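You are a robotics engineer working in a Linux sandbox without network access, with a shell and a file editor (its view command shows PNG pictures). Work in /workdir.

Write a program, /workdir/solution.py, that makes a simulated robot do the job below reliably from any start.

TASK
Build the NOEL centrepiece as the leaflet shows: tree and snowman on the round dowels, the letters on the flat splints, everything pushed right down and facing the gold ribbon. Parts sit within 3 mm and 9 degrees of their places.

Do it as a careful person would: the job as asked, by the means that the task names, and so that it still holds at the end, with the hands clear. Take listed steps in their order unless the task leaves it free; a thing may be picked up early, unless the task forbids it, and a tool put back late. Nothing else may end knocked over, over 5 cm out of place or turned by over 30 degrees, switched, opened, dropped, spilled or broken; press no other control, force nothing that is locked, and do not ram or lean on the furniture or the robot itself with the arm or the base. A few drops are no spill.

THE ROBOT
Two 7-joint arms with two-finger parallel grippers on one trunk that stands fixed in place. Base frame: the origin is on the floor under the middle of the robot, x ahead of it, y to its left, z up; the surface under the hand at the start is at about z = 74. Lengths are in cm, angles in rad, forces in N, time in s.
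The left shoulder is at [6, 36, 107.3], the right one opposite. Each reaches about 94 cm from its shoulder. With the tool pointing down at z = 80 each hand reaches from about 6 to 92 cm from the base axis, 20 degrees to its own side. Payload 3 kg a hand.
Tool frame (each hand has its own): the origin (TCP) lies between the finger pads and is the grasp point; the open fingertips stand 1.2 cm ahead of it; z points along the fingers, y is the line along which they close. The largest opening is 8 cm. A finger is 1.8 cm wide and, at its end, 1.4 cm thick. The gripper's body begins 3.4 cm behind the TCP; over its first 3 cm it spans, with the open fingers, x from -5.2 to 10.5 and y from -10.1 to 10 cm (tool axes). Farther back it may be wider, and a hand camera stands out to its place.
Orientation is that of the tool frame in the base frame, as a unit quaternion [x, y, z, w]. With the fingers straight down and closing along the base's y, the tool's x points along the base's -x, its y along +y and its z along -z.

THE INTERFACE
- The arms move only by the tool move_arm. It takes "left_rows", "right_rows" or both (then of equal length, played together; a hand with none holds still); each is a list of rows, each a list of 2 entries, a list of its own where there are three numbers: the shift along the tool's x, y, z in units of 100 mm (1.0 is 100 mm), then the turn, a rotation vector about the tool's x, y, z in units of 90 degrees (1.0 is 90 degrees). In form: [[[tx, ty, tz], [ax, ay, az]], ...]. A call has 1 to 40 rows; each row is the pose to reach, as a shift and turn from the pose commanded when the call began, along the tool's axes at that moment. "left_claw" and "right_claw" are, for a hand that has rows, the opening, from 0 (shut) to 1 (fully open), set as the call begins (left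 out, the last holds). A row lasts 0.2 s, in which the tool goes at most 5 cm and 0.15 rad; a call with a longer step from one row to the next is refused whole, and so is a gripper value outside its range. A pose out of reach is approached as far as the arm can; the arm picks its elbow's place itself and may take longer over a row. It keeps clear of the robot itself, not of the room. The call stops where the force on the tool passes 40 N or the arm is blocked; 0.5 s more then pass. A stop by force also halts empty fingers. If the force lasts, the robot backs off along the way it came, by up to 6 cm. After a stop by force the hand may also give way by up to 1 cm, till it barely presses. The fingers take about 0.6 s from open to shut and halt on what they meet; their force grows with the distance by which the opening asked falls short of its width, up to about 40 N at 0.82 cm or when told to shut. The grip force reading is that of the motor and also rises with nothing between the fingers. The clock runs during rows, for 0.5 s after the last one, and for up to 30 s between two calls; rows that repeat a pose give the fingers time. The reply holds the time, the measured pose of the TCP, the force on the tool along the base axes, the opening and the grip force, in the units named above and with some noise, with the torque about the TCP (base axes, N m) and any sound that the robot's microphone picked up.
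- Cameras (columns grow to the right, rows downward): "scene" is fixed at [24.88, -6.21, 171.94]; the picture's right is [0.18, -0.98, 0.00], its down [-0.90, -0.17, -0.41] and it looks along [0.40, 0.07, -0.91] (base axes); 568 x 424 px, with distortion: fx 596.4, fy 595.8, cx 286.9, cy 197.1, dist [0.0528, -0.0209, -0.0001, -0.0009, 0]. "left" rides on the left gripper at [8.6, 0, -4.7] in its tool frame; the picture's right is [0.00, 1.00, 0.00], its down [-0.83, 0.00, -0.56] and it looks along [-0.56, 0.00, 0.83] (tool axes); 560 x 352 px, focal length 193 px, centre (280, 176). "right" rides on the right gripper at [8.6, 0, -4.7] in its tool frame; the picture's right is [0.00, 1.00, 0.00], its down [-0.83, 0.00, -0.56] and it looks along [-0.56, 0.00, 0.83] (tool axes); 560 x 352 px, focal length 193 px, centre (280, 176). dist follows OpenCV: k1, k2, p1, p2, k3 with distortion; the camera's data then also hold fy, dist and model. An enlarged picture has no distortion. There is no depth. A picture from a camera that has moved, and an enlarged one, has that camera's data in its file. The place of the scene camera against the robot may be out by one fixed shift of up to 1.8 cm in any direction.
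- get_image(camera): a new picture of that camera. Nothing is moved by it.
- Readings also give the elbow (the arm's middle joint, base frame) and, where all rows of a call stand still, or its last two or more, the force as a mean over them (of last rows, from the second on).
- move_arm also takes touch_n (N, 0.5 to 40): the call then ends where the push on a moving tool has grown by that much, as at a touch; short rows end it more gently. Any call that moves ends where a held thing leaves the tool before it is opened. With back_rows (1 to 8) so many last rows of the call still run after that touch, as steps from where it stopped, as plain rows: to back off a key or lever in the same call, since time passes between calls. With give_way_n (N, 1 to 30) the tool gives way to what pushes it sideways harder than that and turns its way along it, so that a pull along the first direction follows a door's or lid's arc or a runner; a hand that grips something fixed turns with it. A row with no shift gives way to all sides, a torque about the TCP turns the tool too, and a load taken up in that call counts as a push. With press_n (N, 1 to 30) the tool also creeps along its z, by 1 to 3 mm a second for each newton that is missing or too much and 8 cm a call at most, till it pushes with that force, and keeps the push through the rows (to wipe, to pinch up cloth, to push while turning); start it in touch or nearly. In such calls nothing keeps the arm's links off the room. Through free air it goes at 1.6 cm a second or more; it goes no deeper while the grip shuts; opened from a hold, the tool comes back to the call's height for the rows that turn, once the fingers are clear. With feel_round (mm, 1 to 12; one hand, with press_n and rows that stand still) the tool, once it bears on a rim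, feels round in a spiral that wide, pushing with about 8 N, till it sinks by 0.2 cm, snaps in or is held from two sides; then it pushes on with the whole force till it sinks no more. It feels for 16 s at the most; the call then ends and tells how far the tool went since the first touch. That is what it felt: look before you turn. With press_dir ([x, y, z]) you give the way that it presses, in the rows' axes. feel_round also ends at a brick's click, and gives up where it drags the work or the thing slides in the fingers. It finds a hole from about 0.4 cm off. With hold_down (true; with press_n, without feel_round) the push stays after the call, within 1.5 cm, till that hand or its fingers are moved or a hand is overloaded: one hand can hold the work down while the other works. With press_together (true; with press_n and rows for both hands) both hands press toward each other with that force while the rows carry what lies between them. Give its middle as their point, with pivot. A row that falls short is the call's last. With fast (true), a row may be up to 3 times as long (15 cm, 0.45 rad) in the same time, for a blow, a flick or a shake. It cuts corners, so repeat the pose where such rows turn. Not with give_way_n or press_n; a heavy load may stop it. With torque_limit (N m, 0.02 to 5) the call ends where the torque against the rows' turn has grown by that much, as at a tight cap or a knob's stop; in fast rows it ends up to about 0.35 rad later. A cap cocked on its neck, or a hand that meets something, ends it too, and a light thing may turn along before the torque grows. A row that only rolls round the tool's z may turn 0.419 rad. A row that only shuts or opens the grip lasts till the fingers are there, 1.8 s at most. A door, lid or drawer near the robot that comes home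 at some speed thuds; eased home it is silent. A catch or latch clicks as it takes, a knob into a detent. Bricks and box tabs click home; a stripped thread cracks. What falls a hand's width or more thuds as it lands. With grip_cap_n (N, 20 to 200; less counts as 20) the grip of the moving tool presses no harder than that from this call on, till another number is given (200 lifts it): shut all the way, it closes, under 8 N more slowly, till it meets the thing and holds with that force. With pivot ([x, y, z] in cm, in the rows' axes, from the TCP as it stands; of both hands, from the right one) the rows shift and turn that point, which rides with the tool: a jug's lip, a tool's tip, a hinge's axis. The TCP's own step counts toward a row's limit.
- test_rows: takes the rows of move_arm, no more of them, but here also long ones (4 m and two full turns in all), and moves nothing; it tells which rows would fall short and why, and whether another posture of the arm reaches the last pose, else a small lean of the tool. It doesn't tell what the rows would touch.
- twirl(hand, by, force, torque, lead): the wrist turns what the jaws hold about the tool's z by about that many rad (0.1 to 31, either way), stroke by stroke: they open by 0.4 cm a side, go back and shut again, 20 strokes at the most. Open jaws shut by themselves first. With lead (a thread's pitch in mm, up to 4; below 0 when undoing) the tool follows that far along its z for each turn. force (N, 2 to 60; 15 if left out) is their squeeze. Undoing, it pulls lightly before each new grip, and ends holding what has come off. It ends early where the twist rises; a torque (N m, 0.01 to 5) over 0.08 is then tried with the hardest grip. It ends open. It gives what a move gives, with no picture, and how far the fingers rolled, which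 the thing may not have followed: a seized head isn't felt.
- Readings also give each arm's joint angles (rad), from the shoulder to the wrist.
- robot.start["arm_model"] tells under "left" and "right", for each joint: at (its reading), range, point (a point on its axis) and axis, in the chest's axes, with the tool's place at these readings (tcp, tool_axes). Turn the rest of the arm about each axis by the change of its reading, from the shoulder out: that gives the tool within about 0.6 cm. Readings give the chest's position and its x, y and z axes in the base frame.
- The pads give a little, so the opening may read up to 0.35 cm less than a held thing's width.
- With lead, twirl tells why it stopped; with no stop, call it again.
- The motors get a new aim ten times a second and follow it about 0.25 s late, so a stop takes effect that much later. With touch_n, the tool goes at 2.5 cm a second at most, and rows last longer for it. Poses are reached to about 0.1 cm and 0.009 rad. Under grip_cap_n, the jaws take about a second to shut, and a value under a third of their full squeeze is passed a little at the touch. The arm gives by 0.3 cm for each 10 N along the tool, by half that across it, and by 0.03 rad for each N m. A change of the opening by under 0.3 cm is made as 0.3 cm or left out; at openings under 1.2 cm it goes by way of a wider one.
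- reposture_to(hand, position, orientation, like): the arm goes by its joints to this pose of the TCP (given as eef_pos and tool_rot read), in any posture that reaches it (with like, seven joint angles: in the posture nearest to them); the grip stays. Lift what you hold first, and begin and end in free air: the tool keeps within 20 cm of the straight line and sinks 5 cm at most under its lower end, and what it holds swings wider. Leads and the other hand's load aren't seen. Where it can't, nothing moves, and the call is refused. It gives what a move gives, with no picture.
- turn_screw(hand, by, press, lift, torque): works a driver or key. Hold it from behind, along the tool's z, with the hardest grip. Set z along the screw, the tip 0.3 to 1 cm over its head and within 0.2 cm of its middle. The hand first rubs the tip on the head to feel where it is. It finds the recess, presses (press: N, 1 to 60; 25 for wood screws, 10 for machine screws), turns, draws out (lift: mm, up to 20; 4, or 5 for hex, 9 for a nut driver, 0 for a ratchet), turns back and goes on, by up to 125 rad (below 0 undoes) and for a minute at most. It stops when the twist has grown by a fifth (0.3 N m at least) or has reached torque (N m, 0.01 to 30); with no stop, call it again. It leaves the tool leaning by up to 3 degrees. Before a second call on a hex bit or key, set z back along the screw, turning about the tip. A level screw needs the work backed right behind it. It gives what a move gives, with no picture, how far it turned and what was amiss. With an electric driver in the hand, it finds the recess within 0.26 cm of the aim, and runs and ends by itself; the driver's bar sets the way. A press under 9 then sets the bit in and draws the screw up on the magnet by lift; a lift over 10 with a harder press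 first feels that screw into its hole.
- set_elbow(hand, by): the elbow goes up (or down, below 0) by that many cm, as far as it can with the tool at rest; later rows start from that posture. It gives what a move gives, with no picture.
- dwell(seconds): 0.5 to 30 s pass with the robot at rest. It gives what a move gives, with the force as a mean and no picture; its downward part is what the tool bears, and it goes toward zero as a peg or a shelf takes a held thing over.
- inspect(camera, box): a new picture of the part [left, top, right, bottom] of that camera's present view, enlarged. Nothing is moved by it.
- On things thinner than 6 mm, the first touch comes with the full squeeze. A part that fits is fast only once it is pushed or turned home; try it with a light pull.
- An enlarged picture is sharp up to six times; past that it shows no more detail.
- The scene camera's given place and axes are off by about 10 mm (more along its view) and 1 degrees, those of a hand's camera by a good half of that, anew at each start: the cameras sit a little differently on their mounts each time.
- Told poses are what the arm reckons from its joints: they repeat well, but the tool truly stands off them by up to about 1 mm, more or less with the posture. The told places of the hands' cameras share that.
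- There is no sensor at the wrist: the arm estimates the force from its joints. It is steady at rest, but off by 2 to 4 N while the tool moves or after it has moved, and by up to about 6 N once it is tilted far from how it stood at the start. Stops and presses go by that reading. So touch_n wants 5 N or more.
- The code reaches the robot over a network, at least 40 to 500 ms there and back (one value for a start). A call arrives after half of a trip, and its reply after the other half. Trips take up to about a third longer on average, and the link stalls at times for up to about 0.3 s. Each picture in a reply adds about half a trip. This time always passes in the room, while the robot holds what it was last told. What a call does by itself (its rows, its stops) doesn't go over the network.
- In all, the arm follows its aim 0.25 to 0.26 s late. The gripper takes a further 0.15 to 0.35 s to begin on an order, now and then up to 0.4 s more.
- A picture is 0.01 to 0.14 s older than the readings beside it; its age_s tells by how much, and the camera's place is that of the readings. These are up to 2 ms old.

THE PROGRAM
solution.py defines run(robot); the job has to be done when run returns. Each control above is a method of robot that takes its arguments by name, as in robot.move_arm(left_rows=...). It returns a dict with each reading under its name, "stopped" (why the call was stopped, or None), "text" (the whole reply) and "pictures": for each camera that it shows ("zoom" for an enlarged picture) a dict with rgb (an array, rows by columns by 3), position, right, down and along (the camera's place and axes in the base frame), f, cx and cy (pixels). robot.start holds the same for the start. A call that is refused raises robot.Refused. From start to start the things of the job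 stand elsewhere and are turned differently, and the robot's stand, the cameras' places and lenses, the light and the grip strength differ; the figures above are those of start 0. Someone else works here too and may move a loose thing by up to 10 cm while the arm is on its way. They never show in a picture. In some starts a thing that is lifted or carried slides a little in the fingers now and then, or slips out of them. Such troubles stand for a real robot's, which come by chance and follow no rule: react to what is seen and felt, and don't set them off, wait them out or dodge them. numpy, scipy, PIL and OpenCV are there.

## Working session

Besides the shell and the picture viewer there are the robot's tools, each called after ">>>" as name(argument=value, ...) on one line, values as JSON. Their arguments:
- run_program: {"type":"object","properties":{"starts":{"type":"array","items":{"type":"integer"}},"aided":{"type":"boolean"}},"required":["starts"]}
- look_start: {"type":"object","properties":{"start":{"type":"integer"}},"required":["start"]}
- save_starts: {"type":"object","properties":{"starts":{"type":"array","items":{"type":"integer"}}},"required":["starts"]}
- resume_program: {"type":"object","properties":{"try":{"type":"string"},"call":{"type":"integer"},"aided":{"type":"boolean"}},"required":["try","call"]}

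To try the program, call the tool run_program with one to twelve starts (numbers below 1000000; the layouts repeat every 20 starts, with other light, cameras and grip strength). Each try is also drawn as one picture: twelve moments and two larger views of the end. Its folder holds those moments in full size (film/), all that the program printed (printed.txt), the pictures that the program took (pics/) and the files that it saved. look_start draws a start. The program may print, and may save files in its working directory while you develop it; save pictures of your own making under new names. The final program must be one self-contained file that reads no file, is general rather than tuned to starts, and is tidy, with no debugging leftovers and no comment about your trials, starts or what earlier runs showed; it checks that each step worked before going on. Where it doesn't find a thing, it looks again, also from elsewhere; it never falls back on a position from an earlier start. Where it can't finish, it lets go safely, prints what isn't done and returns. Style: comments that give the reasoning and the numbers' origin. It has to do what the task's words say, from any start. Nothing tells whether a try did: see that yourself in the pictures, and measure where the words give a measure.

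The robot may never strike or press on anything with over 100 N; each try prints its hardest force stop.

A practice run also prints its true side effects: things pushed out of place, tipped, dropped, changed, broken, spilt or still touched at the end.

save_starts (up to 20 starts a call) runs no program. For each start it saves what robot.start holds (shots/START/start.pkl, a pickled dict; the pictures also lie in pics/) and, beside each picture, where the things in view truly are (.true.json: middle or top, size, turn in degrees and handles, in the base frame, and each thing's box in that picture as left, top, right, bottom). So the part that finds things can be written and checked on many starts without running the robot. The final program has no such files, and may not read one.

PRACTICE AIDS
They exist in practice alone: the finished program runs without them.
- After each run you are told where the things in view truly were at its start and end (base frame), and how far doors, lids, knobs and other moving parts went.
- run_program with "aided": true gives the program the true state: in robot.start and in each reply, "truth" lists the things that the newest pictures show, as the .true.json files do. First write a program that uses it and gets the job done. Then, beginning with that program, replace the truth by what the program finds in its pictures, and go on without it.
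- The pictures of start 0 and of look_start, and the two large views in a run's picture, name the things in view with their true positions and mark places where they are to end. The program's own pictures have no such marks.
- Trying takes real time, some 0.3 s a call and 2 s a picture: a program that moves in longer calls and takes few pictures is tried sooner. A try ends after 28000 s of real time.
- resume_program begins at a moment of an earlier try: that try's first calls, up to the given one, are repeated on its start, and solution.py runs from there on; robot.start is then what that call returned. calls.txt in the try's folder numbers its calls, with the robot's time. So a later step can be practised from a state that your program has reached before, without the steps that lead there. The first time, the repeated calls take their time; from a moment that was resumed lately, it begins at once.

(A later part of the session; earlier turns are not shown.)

```bash
cd /workdir/dev/src; cat d_arm.py d_hand.py e_bench.py
```

```text
# ---------------------------------------------------------------- the arms

DOWN = np.diag([-1.0, 1.0, -1.0])  # fingers straight down, closing along the base's y
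# A hand camera in its tool frame, from the robot's data. Columns: right, down, along.
MOUNT = pose((8.58, 0, -4.63), np.array([[0, 1, 0], [-0.8268, 0, -0.5625], [-0.5625, 0, 0.8268]]).T)
CAMERA_F, CAMERA_SIZE = 193.4, (560, 352)
FULL_OPENING = 8.0

Load = namedtuple("Load", "part grip pose")  # what a hand holds, how, and its pose in the tool frame


class Mishap(Exception):
    """A step did not go as planned."""


def tool_pose(place, yaw=0.0, lean=(0, 0, 0)):
    """The tool pointing down, turned by yaw about the vertical, then leaned by a rotation vector."""
    return pose(place, turn(lean) @ turn(EZ * yaw) @ DOWN)


def yaw_and_lean(tool):
    lean = swing(-EZ, tool[:3, 2])
    flat = turn(-lean) @ tool[:3, :3] @ DOWN
    return np.arctan2(flat[1, 0], flat[0, 0]), lean


class Arm:
    """One arm with its camera. Rows are relative to the commanded pose, which no reading
    gives, so that pose is tracked here as the aim."""

    def __init__(self, robot, name, both):
        self.robot, self.name, self.both = robot, name, both
        self.side = 1 if name == "left" else -1
        self.shoulder = np.array([6.0, 36.0 * self.side, 107.3])
        self.mount, self.gains = MOUNT, np.ones(3)  # the camera's true mount and white, once calibrated
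        self.trim = np.eye(4)  # from the TCP's reading to the TCP that goes with the camera's told place
        self.load = None
        self.read(robot.start)
        self.aim = self.measured

    def read(self, reply):
        axes = Rotation.from_quat(reply[self.name + "_tool_rot"]).as_matrix()
        self.measured = pose(reply[self.name + "_eef_pos"], axes) @ self.trim
        self.joints = np.array(reply[self.name + "_joint angles"])
        self.force = np.array(reply[self.name + "_contact_force"])
        self.width, self.squeeze = reply[self.name + "_gripper_width"], reply[self.name + "_grasp_force"]

    def wrist_yaw(self, tool):
        """The tool's yaw, unwrapped to what the last joint can reach, and the margin to that
        joint's stops. The joint reads about the yaw less the bearing from the shoulder, and
        runs from -3.65 to 2.08 rad (mirrored in the two arms)."""
        away = tool[:3, 3] - self.shoulder
        middle = np.arctan2(away[1], away[0]) - self.side * 0.785
        off = wrap(yaw_and_lean(tool)[0] - middle)
        return middle + off, 2.86 - abs(off)

    def stretch(self, tool):
        """How far the wrist is from the shoulder. By the arm's model it lies 21 cm behind the TCP
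        and 8.8 cm off the tool's axis, on the arm's side."""
        away = apply(tool, EZ * -21) - self.shoulder
        return np.hypot(away @ tool[:3, 2], np.linalg.norm(np.cross(away, tool[:3, 2])) - 8.8)

    def strain(self, tool):
        """A cost for leaning the tool and for nearing a joint's stop. The elbow is straight at a stretch
        of 72 cm and shut at 21; there the arm swings into a posture that reaches less."""
        margin, lean, stretch = self.wrist_yaw(tool)[1], np.arccos(np.clip(-tool[2, 2], -1, 1)), self.stretch(tool)
        if margin < 0.1 or lean > 1.1 or not 23 < stretch < 70:
            return np.inf
        return (2 * max(0.5 - margin, 0) - 0.02 * margin + 0.1 * max(stretch - 60, 28 - stretch, 0) + 0.01 * stretch
                + 1.5 * lean ** 2)

    def between(self, start, goals, step=4.0, turn_step=0.13):
        """Poses on straight lines from start through the goals, turning the way round that the wrist allows."""
        poses = []
        for a, b in zip([start, *goals], goals):
            ends = np.array([(*p[:3, 3], self.wrist_yaw(p)[0], *yaw_and_lean(p)[1]) for p in (a, b)])
            change = ends[1] - ends[0]
            angle = abs(change[3]) + np.linalg.norm(change[4:])
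            count = int(np.ceil(max(np.linalg.norm(change[:3]) / step, angle / turn_step, 1e-6)))
            poses += [tool_pose(v[:3], v[3], v[4:]) for v in np.linspace(*ends, count + 1)[1:]]
        return poses

    def rows(self, poses):
        steps = (self.trim @ inverse(self.aim) @ p @ inverse(self.trim) for p in poses)
        return {self.name + "_rows": [[list(step[:3, 3] / 10), list(rotvec_of(step) / (np.pi / 2))] for step in steps]}

    def reaches(self, *goals):
        """Whether the arm can follow straight lines through the goals."""
        if min(map(self.stretch, self.between(self.aim, goals, 3, 0.3))) < min(22.5, self.stretch(self.aim)):
            return False
        try:
            return "fall short" not in self.robot.test_rows(**self.rows(self.between(self.aim, goals, 20, 0.7)))["text"]
        except self.robot.Refused:
            return False

    def play(self, poses, **options):
        """One call through the poses. Returns why it stopped, or None."""
        reply = self.robot.move_arm(**self.rows(poses), **options)
        for arm in self.both:
            arm.read(reply)
            # After a stop, and at rest in free air, the commanded pose is the measured one.
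            if reply["stopped"] or gap(poses[0], poses[-1])[0] > 2 and "touch_n" not in options:
                arm.aim = arm.measured
            elif arm is self:
                arm.aim = poses[-1]
        distance, angle = gap(poses[-1], self.measured)
        return reply["stopped"] or ("the arm fell short" if distance > 1 or angle > 0.05 else None)

    def attempt(self, *goals, step=4.0, opening=None, **options):
        """Moves along straight lines through the goals. Returns why it stopped, or None."""
        if opening is not None:
            options[self.name + "_claw"] = float(opening / FULL_OPENING)
        poses = [*self.between(self.aim, goals, step), goals[-1]]  # the repeat lets it settle
        while poses:
            # A row's turn is a rotation vector from the call's first pose: keep it under half a turn.
            count = next((i for i, p in enumerate(poses[:40]) if gap(self.aim, p)[1] > 2.8), 40)
            why = self.play(poses[:count], **options)
            if why:
                return why
            poses = poses[count:]
        return None

    def move(self, *goals, **options):
        why = self.attempt(*goals, **options)
        if why:
            raise Mishap(why)

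    def claw(self, opening, **options):
        """Sets the fingers and waits till they rest. They start up to 0.75 s late and take up to 1 s,
        and on foam they overshoot and hunt for some seconds more."""
        stopped = self.attempt(*[self.aim] * 6, opening=opening, **options)
        for _ in range(5 if stopped or options else 0):
            last = self.width
            self.read(self.robot.dwell(seconds=1.0))
            if abs(self.width - last) < 0.04:
                break

    def view(self, reply, camera):
        """The view in a reply. Hand and eye have to agree, so the readings are trimmed to it."""
        view = View(reply["pictures"][camera], self)
        change = inverse(self.measured) @ view.tool
        self.trim, self.aim, self.measured = squared(self.trim @ change), squared(self.aim @ change), view.tool
        return view

    def picture(self, points=None):
        """A picture, enlarged to the given points if there are any."""
        if points is None:
            return self.view(self.robot.get_image(camera=self.name), self.name)
        seen = apply(inverse(self.measured @ self.mount), points)
        size = np.array(CAMERA_SIZE, float)
        pixels = np.clip(CAMERA_F * seen[:, :2] / np.maximum(seen[:, 2:], 1) + size / 2, 0, size)
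        low, high = pixels.min(0), pixels.max(0)
        half = size / 2 * np.clip(((high - low) / size).max(), 1 / 6, 1)  # sharp up to six times
        middle = np.clip((low + high) / 2, half, size - half)
        window = [int(round(v)) for v in (*(middle - half), *(middle + half))]
        return self.view(self.robot.inspect(camera=self.name, box=window), "zoom")

    def panorama(self):
        """The camera's whole view at twice the size, from its four quarters."""
        width, height = CAMERA_SIZE[0] // 2, CAMERA_SIZE[1] // 2
        quarters = [self.robot.inspect(camera=self.name, box=[x, y, x + width, y + height])["pictures"]["zoom"]
                    for y in (0, height) for x in (0, width)]
        return View({**quarters[0], "rgb": stitch([quarter["rgb"] for quarter in quarters])}, self)
# ---------------------------------------------------------------- room for the hand

# One finger in the tool frame, its pad's face on y = 0: the tip, then the shank that flares out behind.
FINGER = Shape([("white", box((-0.92, -0.03, -0.9), (0.92, 1.48, 1.2))),
                ("white", np.vstack([box((-0.95, 0.6, -0.9), (0.95, 1.48, -0.89)),
                                     box((-1.1, 1.6, -3.6), (1.1, 2.8, -2.3))]))], spacing=0.15)
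PAD_MIDDLE = 0.3  # ahead of the TCP
# The rest of the hand as it shows in the other hand's camera, grown by 2 mm: the palm's front and
# back, the box beside it, the camera's stalk, the camera and the wrist.
HAND_SKIN = np.vstack([Convex(corners).skin(spacing) for corners, spacing in (
    (box((-2.5, -10.4, -6), (2.5, 10.4, -3.2)), 0.5), (box((-3.2, -10.4, -11), (3.2, 10.4, -5.8)), 0.7),
    (box((-5.4, -1.8, -8.2), (-2.5, 1.8, -4.4)), 0.5), (box((2, -0.9, -9.2), (8, 0.9, -4.8)), 0.5),
    (box((7.1, -2, -8.2), (11.5, 2, -3.4)), 0.5), (lathe([(5.7, -10.8), (7, -28)], 16), 1.0))])


def in_the_way(view, shape):
    """What the hand puts between its camera and a shape: its fingers and what they hold."""
    things = [(FINGER, pose(EY * side * view.opening / 2, turn(EZ * np.pi * (side < 0)))) for side in (1, -1)]
    if view.load and view.load.part.shape is not shape:
        things.append((view.load.part.shape, view.load.pose))
    return [(thing, view.tool @ where) for thing, where in things]


def hand_points(*openings):
    """Points all over the hand, with the fingers at each of the openings."""
    return np.vstack([HAND_SKIN] + [(FINGER.skin + EY * opening / 2) * (1, side, 1)
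                                    for side in (1, -1) for opening in openings])


class Relief:
    """How high things stand over each cell of the table. The hand always comes and leaves straight
    down and up, so what is clear of this relief is clear on the way, too."""
    CELL, CORNER, SIZE = 0.125, np.array([10.0, -70.0]), np.array([880, 1120])

    def __init__(self, things, floor):
        heights = np.full(self.SIZE, floor, np.float32)
        for shape, placed in things:
            for piece in shape.pieces:
                corners = self.cells(apply(placed, piece.corners))
                window = tuple(map(slice, corners.min(0), corners.max(0) + 1))
                places = np.moveaxis(np.mgrid[window], 0, -1) * self.CELL + self.CORNER - placed[:2, 3]
                normals = piece.normals @ placed[:3, :3].T
                slopes = np.where(np.abs(normals[:, 2]) < 1e-6, 1e-6, normals[:, 2])
                levels = placed[2, 3] - (places @ normals[:, :2].T + piece.offsets) / slopes
                top, bottom = levels[..., slopes > 0].min(-1), levels[..., slopes < 0].max(-1)
                heights[window] = np.maximum(heights[window], np.where(top > bottom, top, floor))
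        self.grown = {0: heights}

    def cells(self, points):
        return np.clip(np.rint((points[..., :2] - self.CORNER) / self.CELL).astype(int), 0, self.SIZE - 1)

    def heights(self, points, berth=0):
        """The height of the highest thing within a berth of each point, seen from above."""
        if berth not in self.grown:
            size = 2 * round(berth / self.CELL) + 1
            self.grown[berth] = cv2.dilate(self.grown[0], cv2.getStructuringElement(cv2.MORPH_ELLIPSE, (size, size)))
        return self.grown[berth][tuple(self.cells(points).T)]

    def rise(self, points, berth):
        """How far points have to be raised to be clear by a berth; below 0 if they are clear."""
        return (self.heights(points, berth) - points[:, 2]).max()
# ---------------------------------------------------------------- what is on the table

UPRIGHT = [np.eye(3)]
LEANING = UPRIGHT + turns_about_z(turn(EX * 0.42), 8)  # a flat part may lie across the board's edge
ANY_BEARING = np.arange(24) * np.pi / 12
ACROSS, ALONG = (np.pi / 2, -np.pi / 2), (0, np.pi)  # closing on a part's front and back, or on its sides
PITCHES = np.radians((0, 12, -12, 24, -24, 36, -36, 48, -48, 58, -58))
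HOLE_DEPTH = 2.1

Grip = namedtuple("Grip", "tool width shut cost")  # the tool's pose in the part's frame


def grips(point, bearings, width, squash=None, cost=0.0, facing=0.0):
    """Ways to close across a width with the pads' middle at a point of a part. Foam is squashed
    by so much; without a squash the jaws shut with their least force. Facing is the cost of
    a camera that can't see the part's front."""
    found = []
    for bearing, pitch in itertools.product(bearings, PITCHES):
        axes = turn(EZ * bearing) @ turn(EY * pitch) @ DOWN
        found.append(Grip(pose(point - PAD_MIDDLE * axes[:, 2], axes), width, width - squash if squash else 0,
                          cost + facing * (1 - np.cos(bearing)) / 2))
    return found


class Thing:
    """Something to be found in the pictures. Its pose is None as long as that is unknown."""

    def __init__(self, name, shape, stances):
        self.name, self.shape, self.stances = name, shape, stances
        self.pose = self.last_place = None

    def place(self):
        """Where its middle is, or was last."""
        return self.last_place if self.pose is None else apply(self.pose, self.shape.middle)

    def lose(self):
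        self.last_place, self.pose = self.place(), None


class Part(Thing):
    """A piece of the kit. Its seat is in the plinth's frame, on a peg or in a hole. It fits in
    that many turns (symmetry), and may be let go that far over its seat to slide down (slide)."""

    def __init__(self, name, shape, stances, symmetry, holds, seat, peg=None, slide=0.0, foam=True):
        super().__init__(name, shape, stances)
        self.symmetry, self.grips, self.seat = symmetry, holds, np.asarray(seat, float)
        self.peg, self.slide, self.foam = peg, slide, foam
        self.height = shape.corners[:, 2].max()
        # How far it travels from its first touch of the peg or the hole to its seat.
        self.depth = peg.seat[2] + peg.height - self.seat[2] if peg else HOLE_DEPTH
        self.done = False

    def turns(self, placed):
        """The poses that look the same as this one."""
        return [pose(placed[:3, 3], placed[:3, :3] @ axes) for axes in turns_about_z(np.eye(3), self.symmetry)]


def tier(name, shape, level, dowel):
    # The pads have to reach the rim, which is only 0.7 high. A deep squash squeezes big round
    # parts out sideways, so these get about 3 N. The palm meets the dowel before the lower tiers
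    # are down: once they are 1.5 cm on, they slide the rest.
    width = 2 * shape.corners[:, 0].max()
    squash = 0.85 if width > 3 else None
    holds = grips(EZ * 1.2, ANY_BEARING, width, squash) + grips(EZ * 1.45, ANY_BEARING, width, squash, 0.5)
    return Part(name, shape, LEANING, 24, holds, HOLES[0] + EZ * level, dowel, slide=7.3 - level)


def letter(name, shape, symmetry, splint, tops, side):
    """A letter is held on its faces near one of its tops, or on its sides: (middle, height, width)."""
    holds = [grip for u in tops for z in (5.3, 5.8) for grip in grips((0, -u, z), ACROSS, 2.0, cost=0.1 * abs(u) + z - 5.3)]
    holds += grips((0, -side[0], side[1]), ALONG, side[2], 1.1 if side[2] > 3 else None, 0.6)
    stances = turns_about_z(np.eye(3), 30 // symmetry, 2 * np.pi / symmetry)
    return Part(name, shape, stances, symmetry, holds, splint.seat + EZ * HOLE_DEPTH, splint)


def kit():
    """The parts in the leaflet's order. Among the splints and the letters that is free: the palm
    has no room beside the snowman, so the splint and the letter there are held by their sides,
    which needs an empty rack for the one and no neighbour for the other."""
    dowels = [Part(f"the {name}'s dowel", DOWEL, [], 24, grips(EZ * 8.8, ANY_BEARING, 0.6),
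                   hole - EZ * HOLE_DEPTH, slide=0.5, foam=False) for name, hole in zip(("tree", "snowman"), HOLES)]
    splint_holds = grips(EZ * 3.0, ACROSS, 0.3) + grips(EZ * 3.0, ALONG, 0.8, cost=0.8)
    n, o, e, l = (Part(f"the {name}'s splint", SPLINT, [], 2, splint_holds, hole - EZ * HOLE_DEPTH, slide=0.6, foam=False)
                  for name, hole in zip("NOEL", HOLES[2:]))
    tiers = [tier(f"the {size} tier", shape, 2 * k, dowels[0])
             for k, (size, shape) in enumerate(zip(("largest", "large", "small", "smallest"), TIERS))]
    star_holds = [grip for y, z in ((0, 3.2), (0, 3.7), (0.7, 3.4), (-0.7, 3.4))
                  for grip in grips((0, y, z), ACROSS, 1.0, cost=abs(y) + z - 3.2)]
    clear_of_nose = [bearing for bearing in ANY_BEARING if abs(np.sin(bearing)) < 0.72]
    return [*dowels, *tiers,
            Part("the star", STAR, turns_about_z(np.eye(3), 12, np.pi), 2, star_holds,
                 HOLES[0] + EZ * 8, dowels[0], foam=False),
            Part("the body", BODY, UPRIGHT, 1, grips(EZ * 2.25, ANY_BEARING, 5.0, 1.0, facing=0.8),
                 HOLES[1], dowels[1], slide=4.0),
            Part("the head", HEAD, UPRIGHT, 1, grips(EZ * 1.75, clear_of_nose, 3.9, 1.0, facing=0.8),
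                 HOLES[1] + EZ * 4.5, dowels[1], slide=0.5),
            Part("the hat", HAT, LEANING, 24, grips(EZ * 1.4, ANY_BEARING, 2.22) + grips(EZ * 1.7, ANY_BEARING, 2.22, cost=0.3),
                 HOLES[1] + EZ * 8, dowels[1]),
            o, n, e, l,
            letter("the N", LETTER_N, 1, n, (0, 3.6), (1.8, 5.0, 5.1)),
            letter("the L", LETTER_L, 1, l, (-1.4,), (-1.4, 5.2, 1.6)),
            letter("the O", LETTER_O, 2, o, (0, -0.8, 0.8), (0, 4.0, 5.1)),
            letter("the E", LETTER_E, 1, e, (0, -1.35, 1.35), (0, 5.3, 4.5))]


def overlap(a, b):
    """Whether two (shape, pose) pairs claim the same room."""
    (one, here), (other, there) = a, b
    if np.linalg.norm(apply(here, one.middle) - apply(there, other.middle)) > one.radius + other.radius:
        return False
    return other.holds(apply(inverse(there) @ here, one.core)) or one.holds(apply(inverse(here) @ there, other.core))


class Bench:
    """Where everything stands, as last seen."""
    CELL = 0.3
    SURE = 0.45  # a shape is there if this share of its edges shows; chance gives up to about a third

    def __init__(self, plinth):
        self.frame = pose(plinth[:3, 3], turn(EZ * yaw_of(plinth)))
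        self.parts = kit()
        self.leaflet = Thing("the leaflet", LEAFLET, [turn(EZ * yaw) for yaw in np.radians(np.arange(-21, 22, 1.5))])
        stances = turns_about_z(np.eye(3), 18, np.pi)
        # Each rack with what it holds and where.
        self.racks = [(Thing("the dowels' rack", DOWEL_RACK, stances), DOWEL, (1.92, -1.92)),
                      (Thing("the splints' rack", SPLINT_RACK, stances), SPLINT, (-3.9, -1.3, 1.3, 3.9))]
        self.things = [self.leaflet, *(rack for rack, _, _ in self.racks), *self.parts]

    def solids(self, *but):
        """The shape and pose of all that is known."""
        return [(BOARD, self.frame), (PLINTH, self.frame)] + [
            (thing.shape, thing.pose) for thing in self.things if thing.pose is not None and thing not in but]

    def relief(self, *but):
        return Relief(self.solids(*but), self.frame[2, 3] + TABLE_TOP)

    def cells(self, low, high, cell):
        """Points on the table, the board and the plinth, in a rectangle of the plinth's frame."""
        grid = np.mgrid[low[0]:high[0]:cell, low[1]:high[1]:cell].reshape(2, -1).T
        off_board, off_plinth = np.max(np.abs(grid - (3, 0)) - (15, 38), 1), np.max(np.abs(grid) - (6.2, 12.8), 1)
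        levels = ((TABLE_TOP, off_board > -1), (BOARD_TOP, (off_board < 1) & (off_plinth > 0)), (0, off_plinth < 1))
        return apply(self.frame, np.vstack([np.insert(grid[where], 2, z, 1) for z, where in levels]))

    def seat(self, part):
        return self.frame @ pose(part.seat)

    def fit(self, thing, guess, views, **options):
        return fit(thing.shape, guess, views, self.solids(thing, self.leaflet)[1:], **options)

    def candidates(self, thing, cells, views):
        """Scored poses for a thing that clash with nothing known."""
        found = []
        for guess in search(thing.shape, thing.stances, cells, views):
            chosen = best_views(views, apply(guess, thing.shape.middle))
            placed, score, seen = self.fit(thing, guess, chosen, spread=(0.5, 0.5, 0.5, 0.2, 0.2, 0.2))
            if (score > self.SURE and seen > 3 * thing.shape.radius
                    and not any(overlap((thing.shape, placed), solid) for solid in self.solids())):
                found.append((score, thing, placed))
        return found

    def find_leaflet(self, views):
        cells = self.cells((24, -20), (44, 20), 0.5)
        fits = [fit(LEAFLET, guess, views, reaches=(1, 0.6, 0.3, 0.2), spread=(1, 1, 0.1, 0.005, 0.005, 0.05))
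                for guess in search(LEAFLET, self.leaflet.stances, cells, views, tile=40)]
        placed, score, _ = max(fits, key=lambda entry: entry[1], default=(None, 0, 0))
        if score > self.SURE:
            self.leaflet.pose = placed

    def find_in_racks(self, views):
        for rack, shape, places in self.racks:
            sticks = [part for part in self.parts if part.shape is shape]
            for stick, y in zip(sticks, places if rack.pose is not None else ()):
                if stick.pose is None and stick.last_place is None:
                    guess = rack.pose @ pose((0, y, 0))
                    placed, score, _ = self.fit(stick, guess, best_views(views, apply(guess, shape.middle)),
                                                spread=(0.1, 0.1, 0.1, 0.04, 0.04, 0.05), pivot=np.zeros(3))
                    if score > 0.8 * self.SURE:  # wood shows poorly against its rack
                        stick.pose = placed

    def find(self, views):
        """Looks for all that is missing. A small letter or tier also fits on a bigger one, so things of
        one paint are shared out among their candidates together."""
        if self.leaflet.pose is None:
            self.find_leaflet(views)
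        missing = [thing for thing in self.things[1:] if thing.pose is None and thing.stances]
        ground = self.cells((-18, -50), (32, 50), self.CELL)
        for paint in dict.fromkeys(thing.shape.paint for thing in missing):
            cells = painted_cells(paint, ground, views, self.CELL)
            options = [self.candidates(thing, cells, views) for thing in missing if thing.shape.paint == paint]
            shares = ([entry for entry in share if entry] for share in itertools.product(*([*o, None] for o in options)))
            for share in sorted(shares, key=lambda share: -sum(entry[0] for entry in share)):
                if not any(overlap((a.shape, here), (b.shape, there))
                           for (_, a, here), (_, b, there) in itertools.combinations(share, 2)):
                    for _, thing, placed in share:
                        thing.pose = placed
                    break
        for thing in (thing for thing in missing if thing.pose is not None):
            chosen = best_views(views, thing.place())
            if thing.shape.paint == "white":
                thing.pose = turn_ball(thing.shape, thing.pose, chosen, self.solids(thing))
            thing.pose = self.settled(thing, self.fit(thing, thing.pose, chosen, reaches=(0.25, 0.15, 0.1),
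                                                      spread=(0.2, 0.2, 0.2, 0.1, 0.1, 0.1))[0])
        self.find_in_racks(views)

    @staticmethod
    def settled(thing, placed):
        """A thing that seems to lean by under 7 degrees stands upright."""
        if tilt_of(placed) > 0.12:
            return placed
        return pose(apply(placed, thing.shape.middle), turn(EZ * yaw_of(placed))) @ pose(-thing.shape.middle)

    def refit(self, thing, views, close=True):
        """Fits a thing where it last stood. Returns whether it is there; one that is hidden is taken to be."""
        placed, score, seen = self.fit(thing, thing.pose, views, spread=(0.3, 0.3, 0.07, 0.03, 0.03, 0.1), slack=0.02)
        if seen > 2 * thing.shape.radius:
            if score < 0.75 * self.SURE:
                thing.lose()
            elif close or gap(placed, thing.pose)[0] > 0.3:
                thing.pose = placed
        return thing.pose is not None

    def faults(self, part, placed):
        """What is wrong with a part's pose, by the task's 3 mm and 9 degrees less what a fit may be out."""
        off = apply(inverse(self.frame), apply(placed, part.shape.middle)) - part.seat - part.shape.middle
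        turned = min(abs(wrap(yaw_of(p) - yaw_of(self.frame))) for p in part.turns(placed)) if part.symmetry < 3 else 0
        return [text for text, wrong in (("not pushed down", abs(off[2]) > 0.3), ("off its place", np.hypot(*off[:2]) > 0.45),
                                         ("turned", turned > 0.11), ("leaning", tilt_of(placed) > 0.14)) if wrong]
```

```bash
cd /workdir/dev/src; cat f_plan.py g_job.py
```

```text
# ---------------------------------------------------------------- choosing a grip

# The goal is the part's pose. The hand opens to `opening`, and lets go `rise` over the goal.
Plan = namedtuple("Plan", "cost arm part grip opening goal rise")
TOUCH, GAP = 0.25, 0.18  # the hand keeps at least this far from things: sideways, and over them
LET_GO = 0.3  # how far each finger opens past a part to let it go


def crowding(relief, points):
    """A cost for coming close to things."""
    return sum(cost for berth, cost in ((0.5, 1.0), (0.75, 0.4), (1.25, 0.2)) if relief.rise(points, berth) > 0)


class Planner:
    """Weighs the ways to take one part from one pose to another."""

    def __init__(self, bench, arms, part):
        self.bench, self.arms, self.part = bench, arms, part
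        self.around = bench.relief(part)
        self.hands, self.releases = {}, {}

    def hand(self, tool, *openings):
        if openings not in self.hands:
            self.hands[openings] = hand_points(*openings)
        return apply(tool, self.hands[openings])

    def grasps(self, start):
        """(cost, grip, opening) for each grip that has room with the part at a pose."""
        itself = Relief([(self.part.shape, start)], 0)
        for grip in self.part.grips:
            options = []
            for room, cost in ((0.7, 0), (0.4, 0.5)):
                opening = min(grip.width + 2 * room, FULL_OPENING)
                points = self.hand(start @ grip.tool, opening)
                closed = self.hand(start @ grip.tool, grip.width)
                if max(self.around.rise(points, TOUCH), self.around.rise(closed, 0), itself.rise(points, 0)) < -GAP:
                    options.append((grip.cost + cost + crowding(self.around, points), grip, opening))
            if options:
                yield min(options, key=lambda option: option[0])

    def release(self, tool, grip, slide):
        """The cost of letting go with the tool at a pose, how far it has to stay above it, and each arm's strain."""
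        key = (np.round(tool, 2) + 0.0).tobytes(), grip.width, slide
        if key not in self.releases:
            points = self.hand(tool, grip.width, grip.width + 2 * LET_GO)
            rise = max(self.around.rise(points, TOUCH) + GAP, 0)
            cost = 0.1 * rise + crowding(self.around, points + EZ * (rise + GAP)) if rise <= slide else np.inf
            self.releases[key] = cost, rise, [arm.strain(shifted(tool, EZ * rise)) for arm in self.arms]
        return self.releases[key]

    def plans(self, start, goals, slide=0.0):
        """The ways from a pose to any of the goals, the best first."""
        found = []
        for cost, grip, opening in self.grasps(start):
            for k, arm in enumerate(self.arms):
                taking = cost + arm.strain(start @ grip.tool)
                for goal in goals if taking < np.inf else ():
                    leaving, rise, strains = self.release(goal @ grip.tool, grip, slide)
                    if leaving + strains[k] < np.inf:
                        found.append(Plan(taking + leaving + strains[k], arm, self.part, grip, opening, goal, rise))
        return sorted(found, key=lambda plan: plan.cost)

    def to_seat(self, start):
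        return self.plans(start, self.part.turns(self.bench.seat(self.part)), self.part.slide)

    def free_spots(self, count=4):
        """Points on the board with the most room round them, near ones first, 5 cm apart or more."""
        bench = self.bench
        cells = apply(bench.frame, np.mgrid[-8:15:1.0, -34:35:1.0, BOARD_TOP:0:9].reshape(3, -1).T)
        vacant = np.uint8(self.around.grown[0] < cells[0, 2] + 0.1)
        room = cv2.distanceTransform(vacant, cv2.DIST_L2, 5)[tuple(self.around.cells(cells).T)] * Relief.CELL
        merit = np.minimum(room, 7) - 0.1 * np.linalg.norm(cells - self.part.place(), axis=1)
        spots = []
        for k in np.argsort(-merit):
            if room[k] > 4 and len(spots) < count and all(np.linalg.norm(cells[k] - spot) >= 5 for spot in spots):
                spots.append(cells[k])
        return spots

    def stood_on(self, spot):
        """The part standing on a spot, in eight turns."""
        return [pose(spot - axes @ (self.part.shape.middle * (1, 1, 0)), axes) for axes in turns_about_z(np.eye(3), 8)]
# ---------------------------------------------------------------- the job

BERTH = 1.5  # what the hand and its load keep from all things on their way
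HOVER = 6.0  # from here the camera shows a part with its neighbours
TOUCH_FORCE = 8.0  # twice the error of the force reading
# Hand poses for calibration, over the plinth: x, y to the arm's side, z, yaw to that side, pitch.
# Turns about all axes tell the camera's place on the hand from the plinth's place.
CALIBRATION = ((-8, 9, 17, 0, 0), (0, 5, 17, 1.2, 0), (3, 0, 16, 0, 0.3), (-1, -9, 16, -0.2, 0),
               (-7, 0, 16, 0, -0.35), (0, -5, 17, -1.3, 0), (2, 0, 17, -2.9, 0))
# Where to aim again after a miss: a slot takes its splint from 1.1 mm across and 2 mm along.
NUDGES = ((0, 0, 0), (0, 0, 0), (0.13, 0, 0), (-0.13, 0, 0), (0, 0.22, 0), (0, -0.22, 0))


def viewpoint(target, yaw, back, height):
    """The tool pose that has the camera so far back from and over a target."""
    tool = tool_pose((0, 0, 0), yaw)
    return shifted(tool, target + turn(EZ * yaw) @ (-back, 0, height) - apply(tool, MOUNT[:3, 3]))


def around(points, margin):
    """The points, each moved out by a margin along every axis."""
    return (np.reshape(points, (-1, 1, 3)) + margin * np.vstack([np.eye(3), -np.eye(3)])).reshape(-1, 3)


class Job:
    def __init__(self, robot):
        self.arms = []
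        self.arms += [Arm(robot, name, self.arms) for name in ("left", "right")]
        self.bench = None

    # ------------------------------------------------------------ getting about

    def route(self, arm, start, goal, load, relief):
        """Up, across as low as is clear, and down."""
        points = hand_points(arm.width, load.grip.width if load else FULL_OPENING)
        if load:
            points = np.vstack([points, apply(load.pose, load.part.shape.skin)])
        path = [start, *arm.between(start, [goal], 1.0, 0.08)]
        height = BERTH + max(p[2, 3] + relief.rise(apply(p, points), BERTH) for p in path)
        return [at_height(p, max(p[2, 3], height)) for p in (start, goal)]

    def over(self, arm, goal):
        """The way from here to a goal, or to as near over it as is clear."""
        return self.route(arm, arm.aim, goal, arm.load, self.bench.relief())

    def park(self, arm):
        """Puts a hand high and out to its side, where the other arm never needs the room."""
        home = tool_pose((36, 44 * arm.side, 112))
        if gap(arm.aim, home)[0] > 2:
            arm.move(*self.over(arm, home) if self.bench else (at_height(arm.aim, 108), home))

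    def call(self, arm):
        """Makes room for an arm."""
        for other in self.arms:
            if other is not arm:
                self.park(other)

    # ------------------------------------------------------------ looking

    def find_plinth(self):
        for x, y in ((36, 24), (46, 20), (30, 30)):
            for arm in self.arms:
                arm.move(at_height(arm.aim, 112), tool_pose((x, y * arm.side, 112)))
            plinth = guess_plinth([arm.picture() for arm in self.arms])
            if plinth is not None:
                yield plinth

    def calibrate(self, arm, plinth):
        """Finds the camera's mount and white from the plinth's holes. Returns the plinth's pose, or None."""
        self.call(arm)
        views, pixels = [], []
        for x, y, z, yaw, pitch in CALIBRATION:
            goal = tool_pose(plinth[:3, 3] + (x, y * arm.side, z), yaw * arm.side, EY * pitch)
            if arm.reaches(goal):
                arm.move(goal)
                views.append(arm.picture(around(apply(plinth, PLINTH.corners * (1, 1, 0)), 0.5)))
        # The plinth's outline looks the same from both ends; its holes don't.
        flips = [(p, [match_holes(view, p) for view in views]) for p in (plinth, plinth @ pose(axes=turn(EZ * np.pi)))]
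        plinth, matches = max(flips, key=lambda flip: sum(score for _, score in flip[1]))
        pixels = [holes for holes, _ in matches]
        if np.isfinite(pixels).sum() < 2 * 20:
            return None
        mount, plinth, miss = calibrate(views, pixels, plinth)
        if miss > 0.08:
            return None
        arm.mount, arm.gains = mount, white_gains(views, plinth)
        return plinth

    def look_round(self, arm, target, back=14, height=30, turned=0.0):
        """Wide views of a place from four sides."""
        self.call(arm)
        views = []
        for yaw in (-3.0, -1.55, 0, 1.4):
            goal = viewpoint(target, (yaw + turned) * arm.side, back, height)
            way = self.over(arm, goal) if self.bench else [at_height(arm.aim, goal[2, 3]), goal]
            if arm.reaches(*way):
                arm.move(*way)
                views.append(arm.panorama())
        return views

    def prepare(self):
        """Calibrates both cameras on the plinth, and finds everything else with them."""
        for guess in self.find_plinth():
            views, plinths = [], []
            for arm in self.arms:
                plinths.append(self.calibrate(arm, guess))
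                if plinths[-1] is None:
                    break
                views += self.look_round(arm, apply(plinths[-1], (4, 0, BOARD_TOP)) + EY * 23 * arm.side)
            else:
                self.bench = Bench(pose(np.mean(plinths, 0)[:3, 3], plinths[0][:3, :3]))
                self.bench.find(views)
                return
        raise Mishap("the plinth was not found")

    def find_missing(self):
        """Looks for what is missing: where it was last, then all over, from new sides each time."""
        bench = self.bench
        sides = [apply(bench.frame, (4, y, BOARD_TOP)) for y in (23, -23, 0)]
        for turned, back, height in ((0, 14, 30), (0.5, 11, 26), (-0.5, 16, 34)):
            missing = [thing for thing in bench.things if thing.pose is None]
            last = [np.r_[thing.last_place[:2], sides[0][2]] for thing in missing if thing.last_place is not None]
            for target in last[:1] + sides:
                if all(thing.pose is not None for thing in missing):
                    return
                arm = min(self.arms, key=lambda arm: np.linalg.norm(arm.shoulder - target))
                bench.find(self.look_round(arm, target, back, height, turned))

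    def views_of(self, arm, points, tool):
        """Close views of points from both sides of a tool pose. The arm keeps its posture, so its
        small errors are the same in these views as in the work that follows."""
        views = []
        for side in (4, -4):
            way = self.over(arm, shifted(tool, side * unit(tool[:3, 1] * (1, 1, 0))))
            if arm.reaches(*way):
                arm.move(*way)
                views.append(arm.picture(points))
        return views

    def in_hand(self, arm):
        """The pose of the held part in the tool frame. It may have slid or tipped between the pads."""
        part, grip, last = arm.load
        view = arm.picture(around(apply(arm.measured @ last, part.shape.corners), 1.0))
        # The pads give: the opening reads 1.7 mm under what the pictures show.
        squash = (min((arm.width + 0.17) / grip.width, 1), 0.04) if part.foam else (1, 1e-4)
        pads, best = pose(EZ * PAD_MIDDLE), (None, 0)
        for tipped, x, z in itertools.product((0, 0.2, -0.2), (0, 0.6, -0.6), (0, 0.6, -0.6, 1.2, -1.2)):
            guess = view.tool @ pads @ pose((x, 0, z), turn(EY * tipped)) @ inverse(pads) @ last
            placed, score, _ = self.bench.fit(
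                part, guess, [view], spread=(0.15, 0.08, 0.12, 0.02, 0.06, 0.05), axes=view.tool[:3, :3],
                pivot=apply(inverse(last), EZ * PAD_MIDDLE), squash=squash, slack=1e-3)
            best = max(best, (inverse(view.tool) @ placed, score), key=lambda entry: entry[1])
            if best[1] > 0.72:
                break
        if best[1] < 0.3 or arm.width < 0.08:
            raise Mishap("it is not in the hand")
        distance, angle = gap(best[0], last)
        if distance > 0.3 or angle > 0.1:
            arm.load = Load(part, grip, best[0])
        return best[0]

    def sight(self, arm, part, hover):
        """Where a part's hole opens, or its peg ends, as this hand sees it."""
        bench, peg = self.bench, part.peg
        mouth = apply(bench.frame, part.seat + EZ * part.depth)
        views = self.views_of(arm, around(mouth, 2.5 if peg else 1.5), hover)
        if peg:
            placed, score, _ = bench.fit(peg, peg.pose, views, spread=(0.3, 0.3, 0.1, 0.03, 0.03, 0.05),
                                         pivot=EZ * peg.height, slack=0.02)
            if score < 0.3:
                peg.lose()
                raise Mishap(f"{peg.name} is not in its place")
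            peg.pose = placed
            return apply(placed, EZ * peg.height)
        seen = [hole_near(view, mouth) for view in views]
        return np.mean([point for point in seen if point is not None] or [mouth], 0)

    def examine(self, arm, part):
        """Looks at a part on its seat from the front. It is done if it sits as it should."""
        bench, guess = self.bench, part.pose
        views = self.views_of(arm, around(apply(guess, part.shape.corners), 1.0), viewpoint(part.place(), 0, 11, 13))
        fits = [bench.fit(part, shifted(guess, EZ * z), views, spread=(0.25, 0.25, 0.3, 0.05, 0.05, 0.15), slack=0.02)
                for z in np.arange(0, part.slide + 1.1, 0.5)]
        placed, score, _ = max(fits, key=lambda entry: entry[1])
        if score < 0.35:
            part.lose()
            raise Mishap("it is not on its seat")
        part.pose = placed
        faults = bench.faults(part, placed)
        part.done = not faults
        if faults:
            raise Mishap("it is " + " and ".join(faults))

    # ------------------------------------------------------------ handling

    def feasible(self, plans, limit=np.inf):
        """The best of the plans that its arm can follow all the way."""
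        tried = []
        for plan in plans:
            arm, part = plan.arm, plan.part
            grasp, release = part.pose @ plan.grip.tool, shifted(plan.goal @ plan.grip.tool, EZ * plan.rise)
            if plan.cost > limit or len(tried) == 15:
                break
            if any(other is arm and gap(grasp, a)[1] + gap(release, b)[1] < 0.2 for other, a, b in tried):
                continue
            tried.append((arm, grasp, release))
            self.call(arm)
            load, hover = Load(part, plan.grip, inverse(plan.grip.tool)), shifted(release, EZ * (part.depth + 4 - plan.rise))
            if arm.reaches(*self.over(arm, shifted(grasp, EZ * HOVER)), grasp,
                           *self.route(arm, grasp, hover, load, self.bench.relief(part)), release):
                return plan
        return None

    def next_step(self, part):
        """The plan that seats a part or, failing that, makes this easier: standing the part
        elsewhere, or a neighbour that is in the fingers' way."""
        planner = Planner(self.bench, self.arms, part)
        direct = planner.to_seat(part.pose)
        for limit in (3.2, np.inf):
            plan = self.feasible(direct, limit)
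            for spot in planner.free_spots() if not plan and part.stances else ():
                onward = [(planner.to_seat(goal)[:1], goal) for goal in planner.stood_on(spot)]
                steps = [step._replace(cost=max(step.cost, after[0].cost) + 0.1 * after[0].cost)
                         for after, goal in onward if after for step in planner.plans(part.pose, [goal])[:10]]
                plan = self.feasible(sorted(steps, key=lambda step: step.cost), limit - 0.3)
                if plan:
                    break
            loose = [other for other in self.bench.parts if other.stances and not other.done and other is not part
                     and other.pose is not None and np.linalg.norm(other.place() - part.place()) < 9]
            for other in sorted(loose, key=lambda other: np.linalg.norm(other.place() - part.place())) if not plan else ():
                mover = Planner(self.bench, self.arms, other)
                goals = [goal for spot in mover.free_spots(8) if np.linalg.norm(spot - part.place()) > 10
                         for goal in mover.stood_on(spot)]
                plan = self.feasible(mover.plans(other.pose, goals), limit)
                if plan:
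                    break
            if plan:
                return plan
        raise Mishap("there is no room for a grip")

    def pick(self, plan):
        arm, part, grip, bench = plan.arm, plan.part, plan.grip, self.bench
        arm.move(*self.over(arm, shifted(part.pose @ grip.tool, EZ * HOVER)), opening=plan.opening)
        # Someone may have moved things meanwhile: look before going down, and again before closing.
        wide, views = arm.picture(), [arm.picture(around(apply(part.pose, part.shape.corners), 1.5))]
        near = [other for other in bench.parts if other is not part and not other.done and other.pose is not None
                and np.linalg.norm(other.place() - part.place()) < 14]
        if not all([bench.refit(part, views), *(bench.refit(other, [wide], False) for other in near)]):
            raise Mishap("something has been moved")
        if not any(free is grip for _, free, _ in Planner(bench, self.arms, part).grasps(part.pose)):
            raise Mishap("the grip has no room")
        grasp = part.pose @ grip.tool
        arm.move(at_height(grasp, arm.aim[2, 3]), shifted(grasp, EZ * 4))
        if arm.attempt(grasp, step=0.5, touch_n=TOUCH_FORCE) and arm.measured[2, 3] > grasp[2, 3] + 0.2:
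            raise Mishap("the fingers met something")
        if not bench.refit(part, [arm.picture(around(apply(part.pose, part.shape.corners), 0.8))]):
            raise Mishap("it has moved")
        shift = (part.pose @ grip.tool - arm.measured)[:3, 3] * (1, 1, 0)
        if np.linalg.norm(shift) > 0.08:
            arm.move(shifted(arm.aim, shift), step=0.3)
        held = inverse(arm.measured) @ part.pose
        arm.claw(grip.shut, grip_cap_n=200 if grip.shut else 20)
        # The jaws centre the part and square it to the pads.
        slid = (held @ grip.tool)[:3, 3] * (1, 0, 1)
        arm.load = Load(part, grip, pose(slid) @ inverse(grip.tool))
        part.lose()
        self.in_hand(arm)
        # The robot also reports a loss when foam settles in the jaws: the picture decides.
        arm.attempt(shifted(arm.aim, EZ * 3), step=0.5, touch_n=2 * TOUCH_FORCE)
        arm.move(*self.over(arm, arm.aim))
        self.in_hand(arm)

    def lower(self, arm, tool, z, step):
        """Lowers the tool to a pose, or till it touches. Returns how far the foot of the held part then
        is over a height: a part that is held up slides in the fingers before the arm feels it."""
        arm.attempt(tool, step=step, touch_n=TOUCH_FORCE)
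        return (arm.measured @ self.in_hand(arm))[2, 3] - z

    def let_go(self, arm, placed):
        part, grip, _ = arm.load
        arm.claw(grip.width + 2 * LET_GO)
        part.pose, arm.load = placed, None
        arm.move(shifted(arm.aim, EZ * 3), step=0.8)

    def insert(self, plan):
        arm, part, seat = plan.arm, plan.part, plan.goal
        planner = Planner(self.bench, self.arms, part)
        for nudge in NUDGES:
            hover = shifted(seat @ inverse(arm.load.pose), EZ * (part.depth + 4))
            entry = pose(self.sight(arm, part, hover) + self.bench.frame[:3, :3] @ nudge, seat[:3, :3])
            arm.move(*self.over(arm, hover))
            for height in (1.2, 0.35):
                tool = inverse(self.in_hand(arm))
                arm.move(shifted(entry, EZ * height) @ tool, step=1.5, touch_n=TOUCH_FORCE)
            # A loose dowel is drawn upright by what goes onto it; a splint stays as it was seen.
            end = seat if part.peg and part.peg.shape is DOWEL else at_height(entry, seat[2, 3])
            rise = planner.release(end @ tool, plan.grip, part.slide)[1]
            if rise > part.slide + 0.3:
                raise Mishap("it has slid too far in the fingers")
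            if self.lower(arm, shifted(entry, -EZ * 0.55) @ tool, entry[2, 3] - 0.55, 0.12) < 0.3:
                if part.foam:
                    arm.claw(plan.grip.width - 0.3, grip_cap_n=200)
                    log('   loosened',arm.width,arm.squeeze)
                # Where the hand has room, go 1 mm past the seat: the arm's give makes that 3 N.
                arm.attempt(shifted(end, EZ * (min(rise, part.slide) or -0.1)) @ tool, step=0.25, touch_n=TOUCH_FORCE)
                try: self.in_hand(arm)
                except Mishap: pass
                self.let_go(arm, end)
                return self.examine(arm, part)
            arm.move(at_height(arm.aim, hover[2, 3]), step=1.0)
        raise Mishap("it won't go on")

    def set_down(self, plan):
        arm = plan.arm
        arm.move(*self.over(arm, plan.goal @ inverse(arm.load.pose)))
        tool = plan.goal @ inverse(self.in_hand(arm))
        arm.move(shifted(tool, EZ * 0.8), step=1.5)
        arm.attempt(tool, step=0.15, touch_n=TOUCH_FORCE)
        self.let_go(arm, plan.goal)

    def recover(self):
        """After a mishap: lifts the hands clear, and stands what they still hold on a free spot."""
        for arm in self.arms:
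            try:
                arm.move(*self.over(arm, arm.aim))
                if arm.load:
                    part, grip, _ = arm.load
                    part.last_place = arm.measured[:3, 3]
                    held = self.in_hand(arm)
                    planner = Planner(self.bench, [arm], part)
                    goals = [goal for spot in planner.free_spots() for goal in planner.stood_on(spot)]
                    costs = [cost + strain for cost, _, (strain,) in (planner.release(goal @ inverse(held), grip, 0) for goal in goals)]
                    for cost, goal in sorted(zip(costs, goals), key=lambda entry: entry[0]):
                        if cost < np.inf and arm.reaches(*self.over(arm, goal @ inverse(held)), goal @ inverse(held)):
                            self.set_down(Plan(0, arm, part, grip, 0, goal, 0))
                            break
            except Mishap:
                pass
            if arm.load:
                arm.claw(FULL_OPENING)
                arm.load = None

    def build(self, part):
        """Works on one part until it is done. Returns whether it is."""
        for _ in range(3):
            try:
                self.find_missing()
                if part.pose is None:
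                    break
                plan = self.next_step(part)
                self.pick(plan)
                if plan.part is part and gap(plan.goal, self.bench.seat(part))[0] < 0.01:
                    self.insert(plan)
                    return True
                self.set_down(plan)
            except Mishap as mishap:
                print(f"{part.name}: {mishap}")
                self.recover()
        return False

    def work(self):
        self.prepare()
        for part in self.bench.parts:
            if not part.done and not self.build(part):
                break
        for arm in self.arms:
            self.park(arm)
        undone = [part.name for part in self.bench.parts if not part.done]
        print("Not done: " + ", ".join(undone) if undone else "The centrepiece is built.")


def run(robot):
    Job(robot).work()
```

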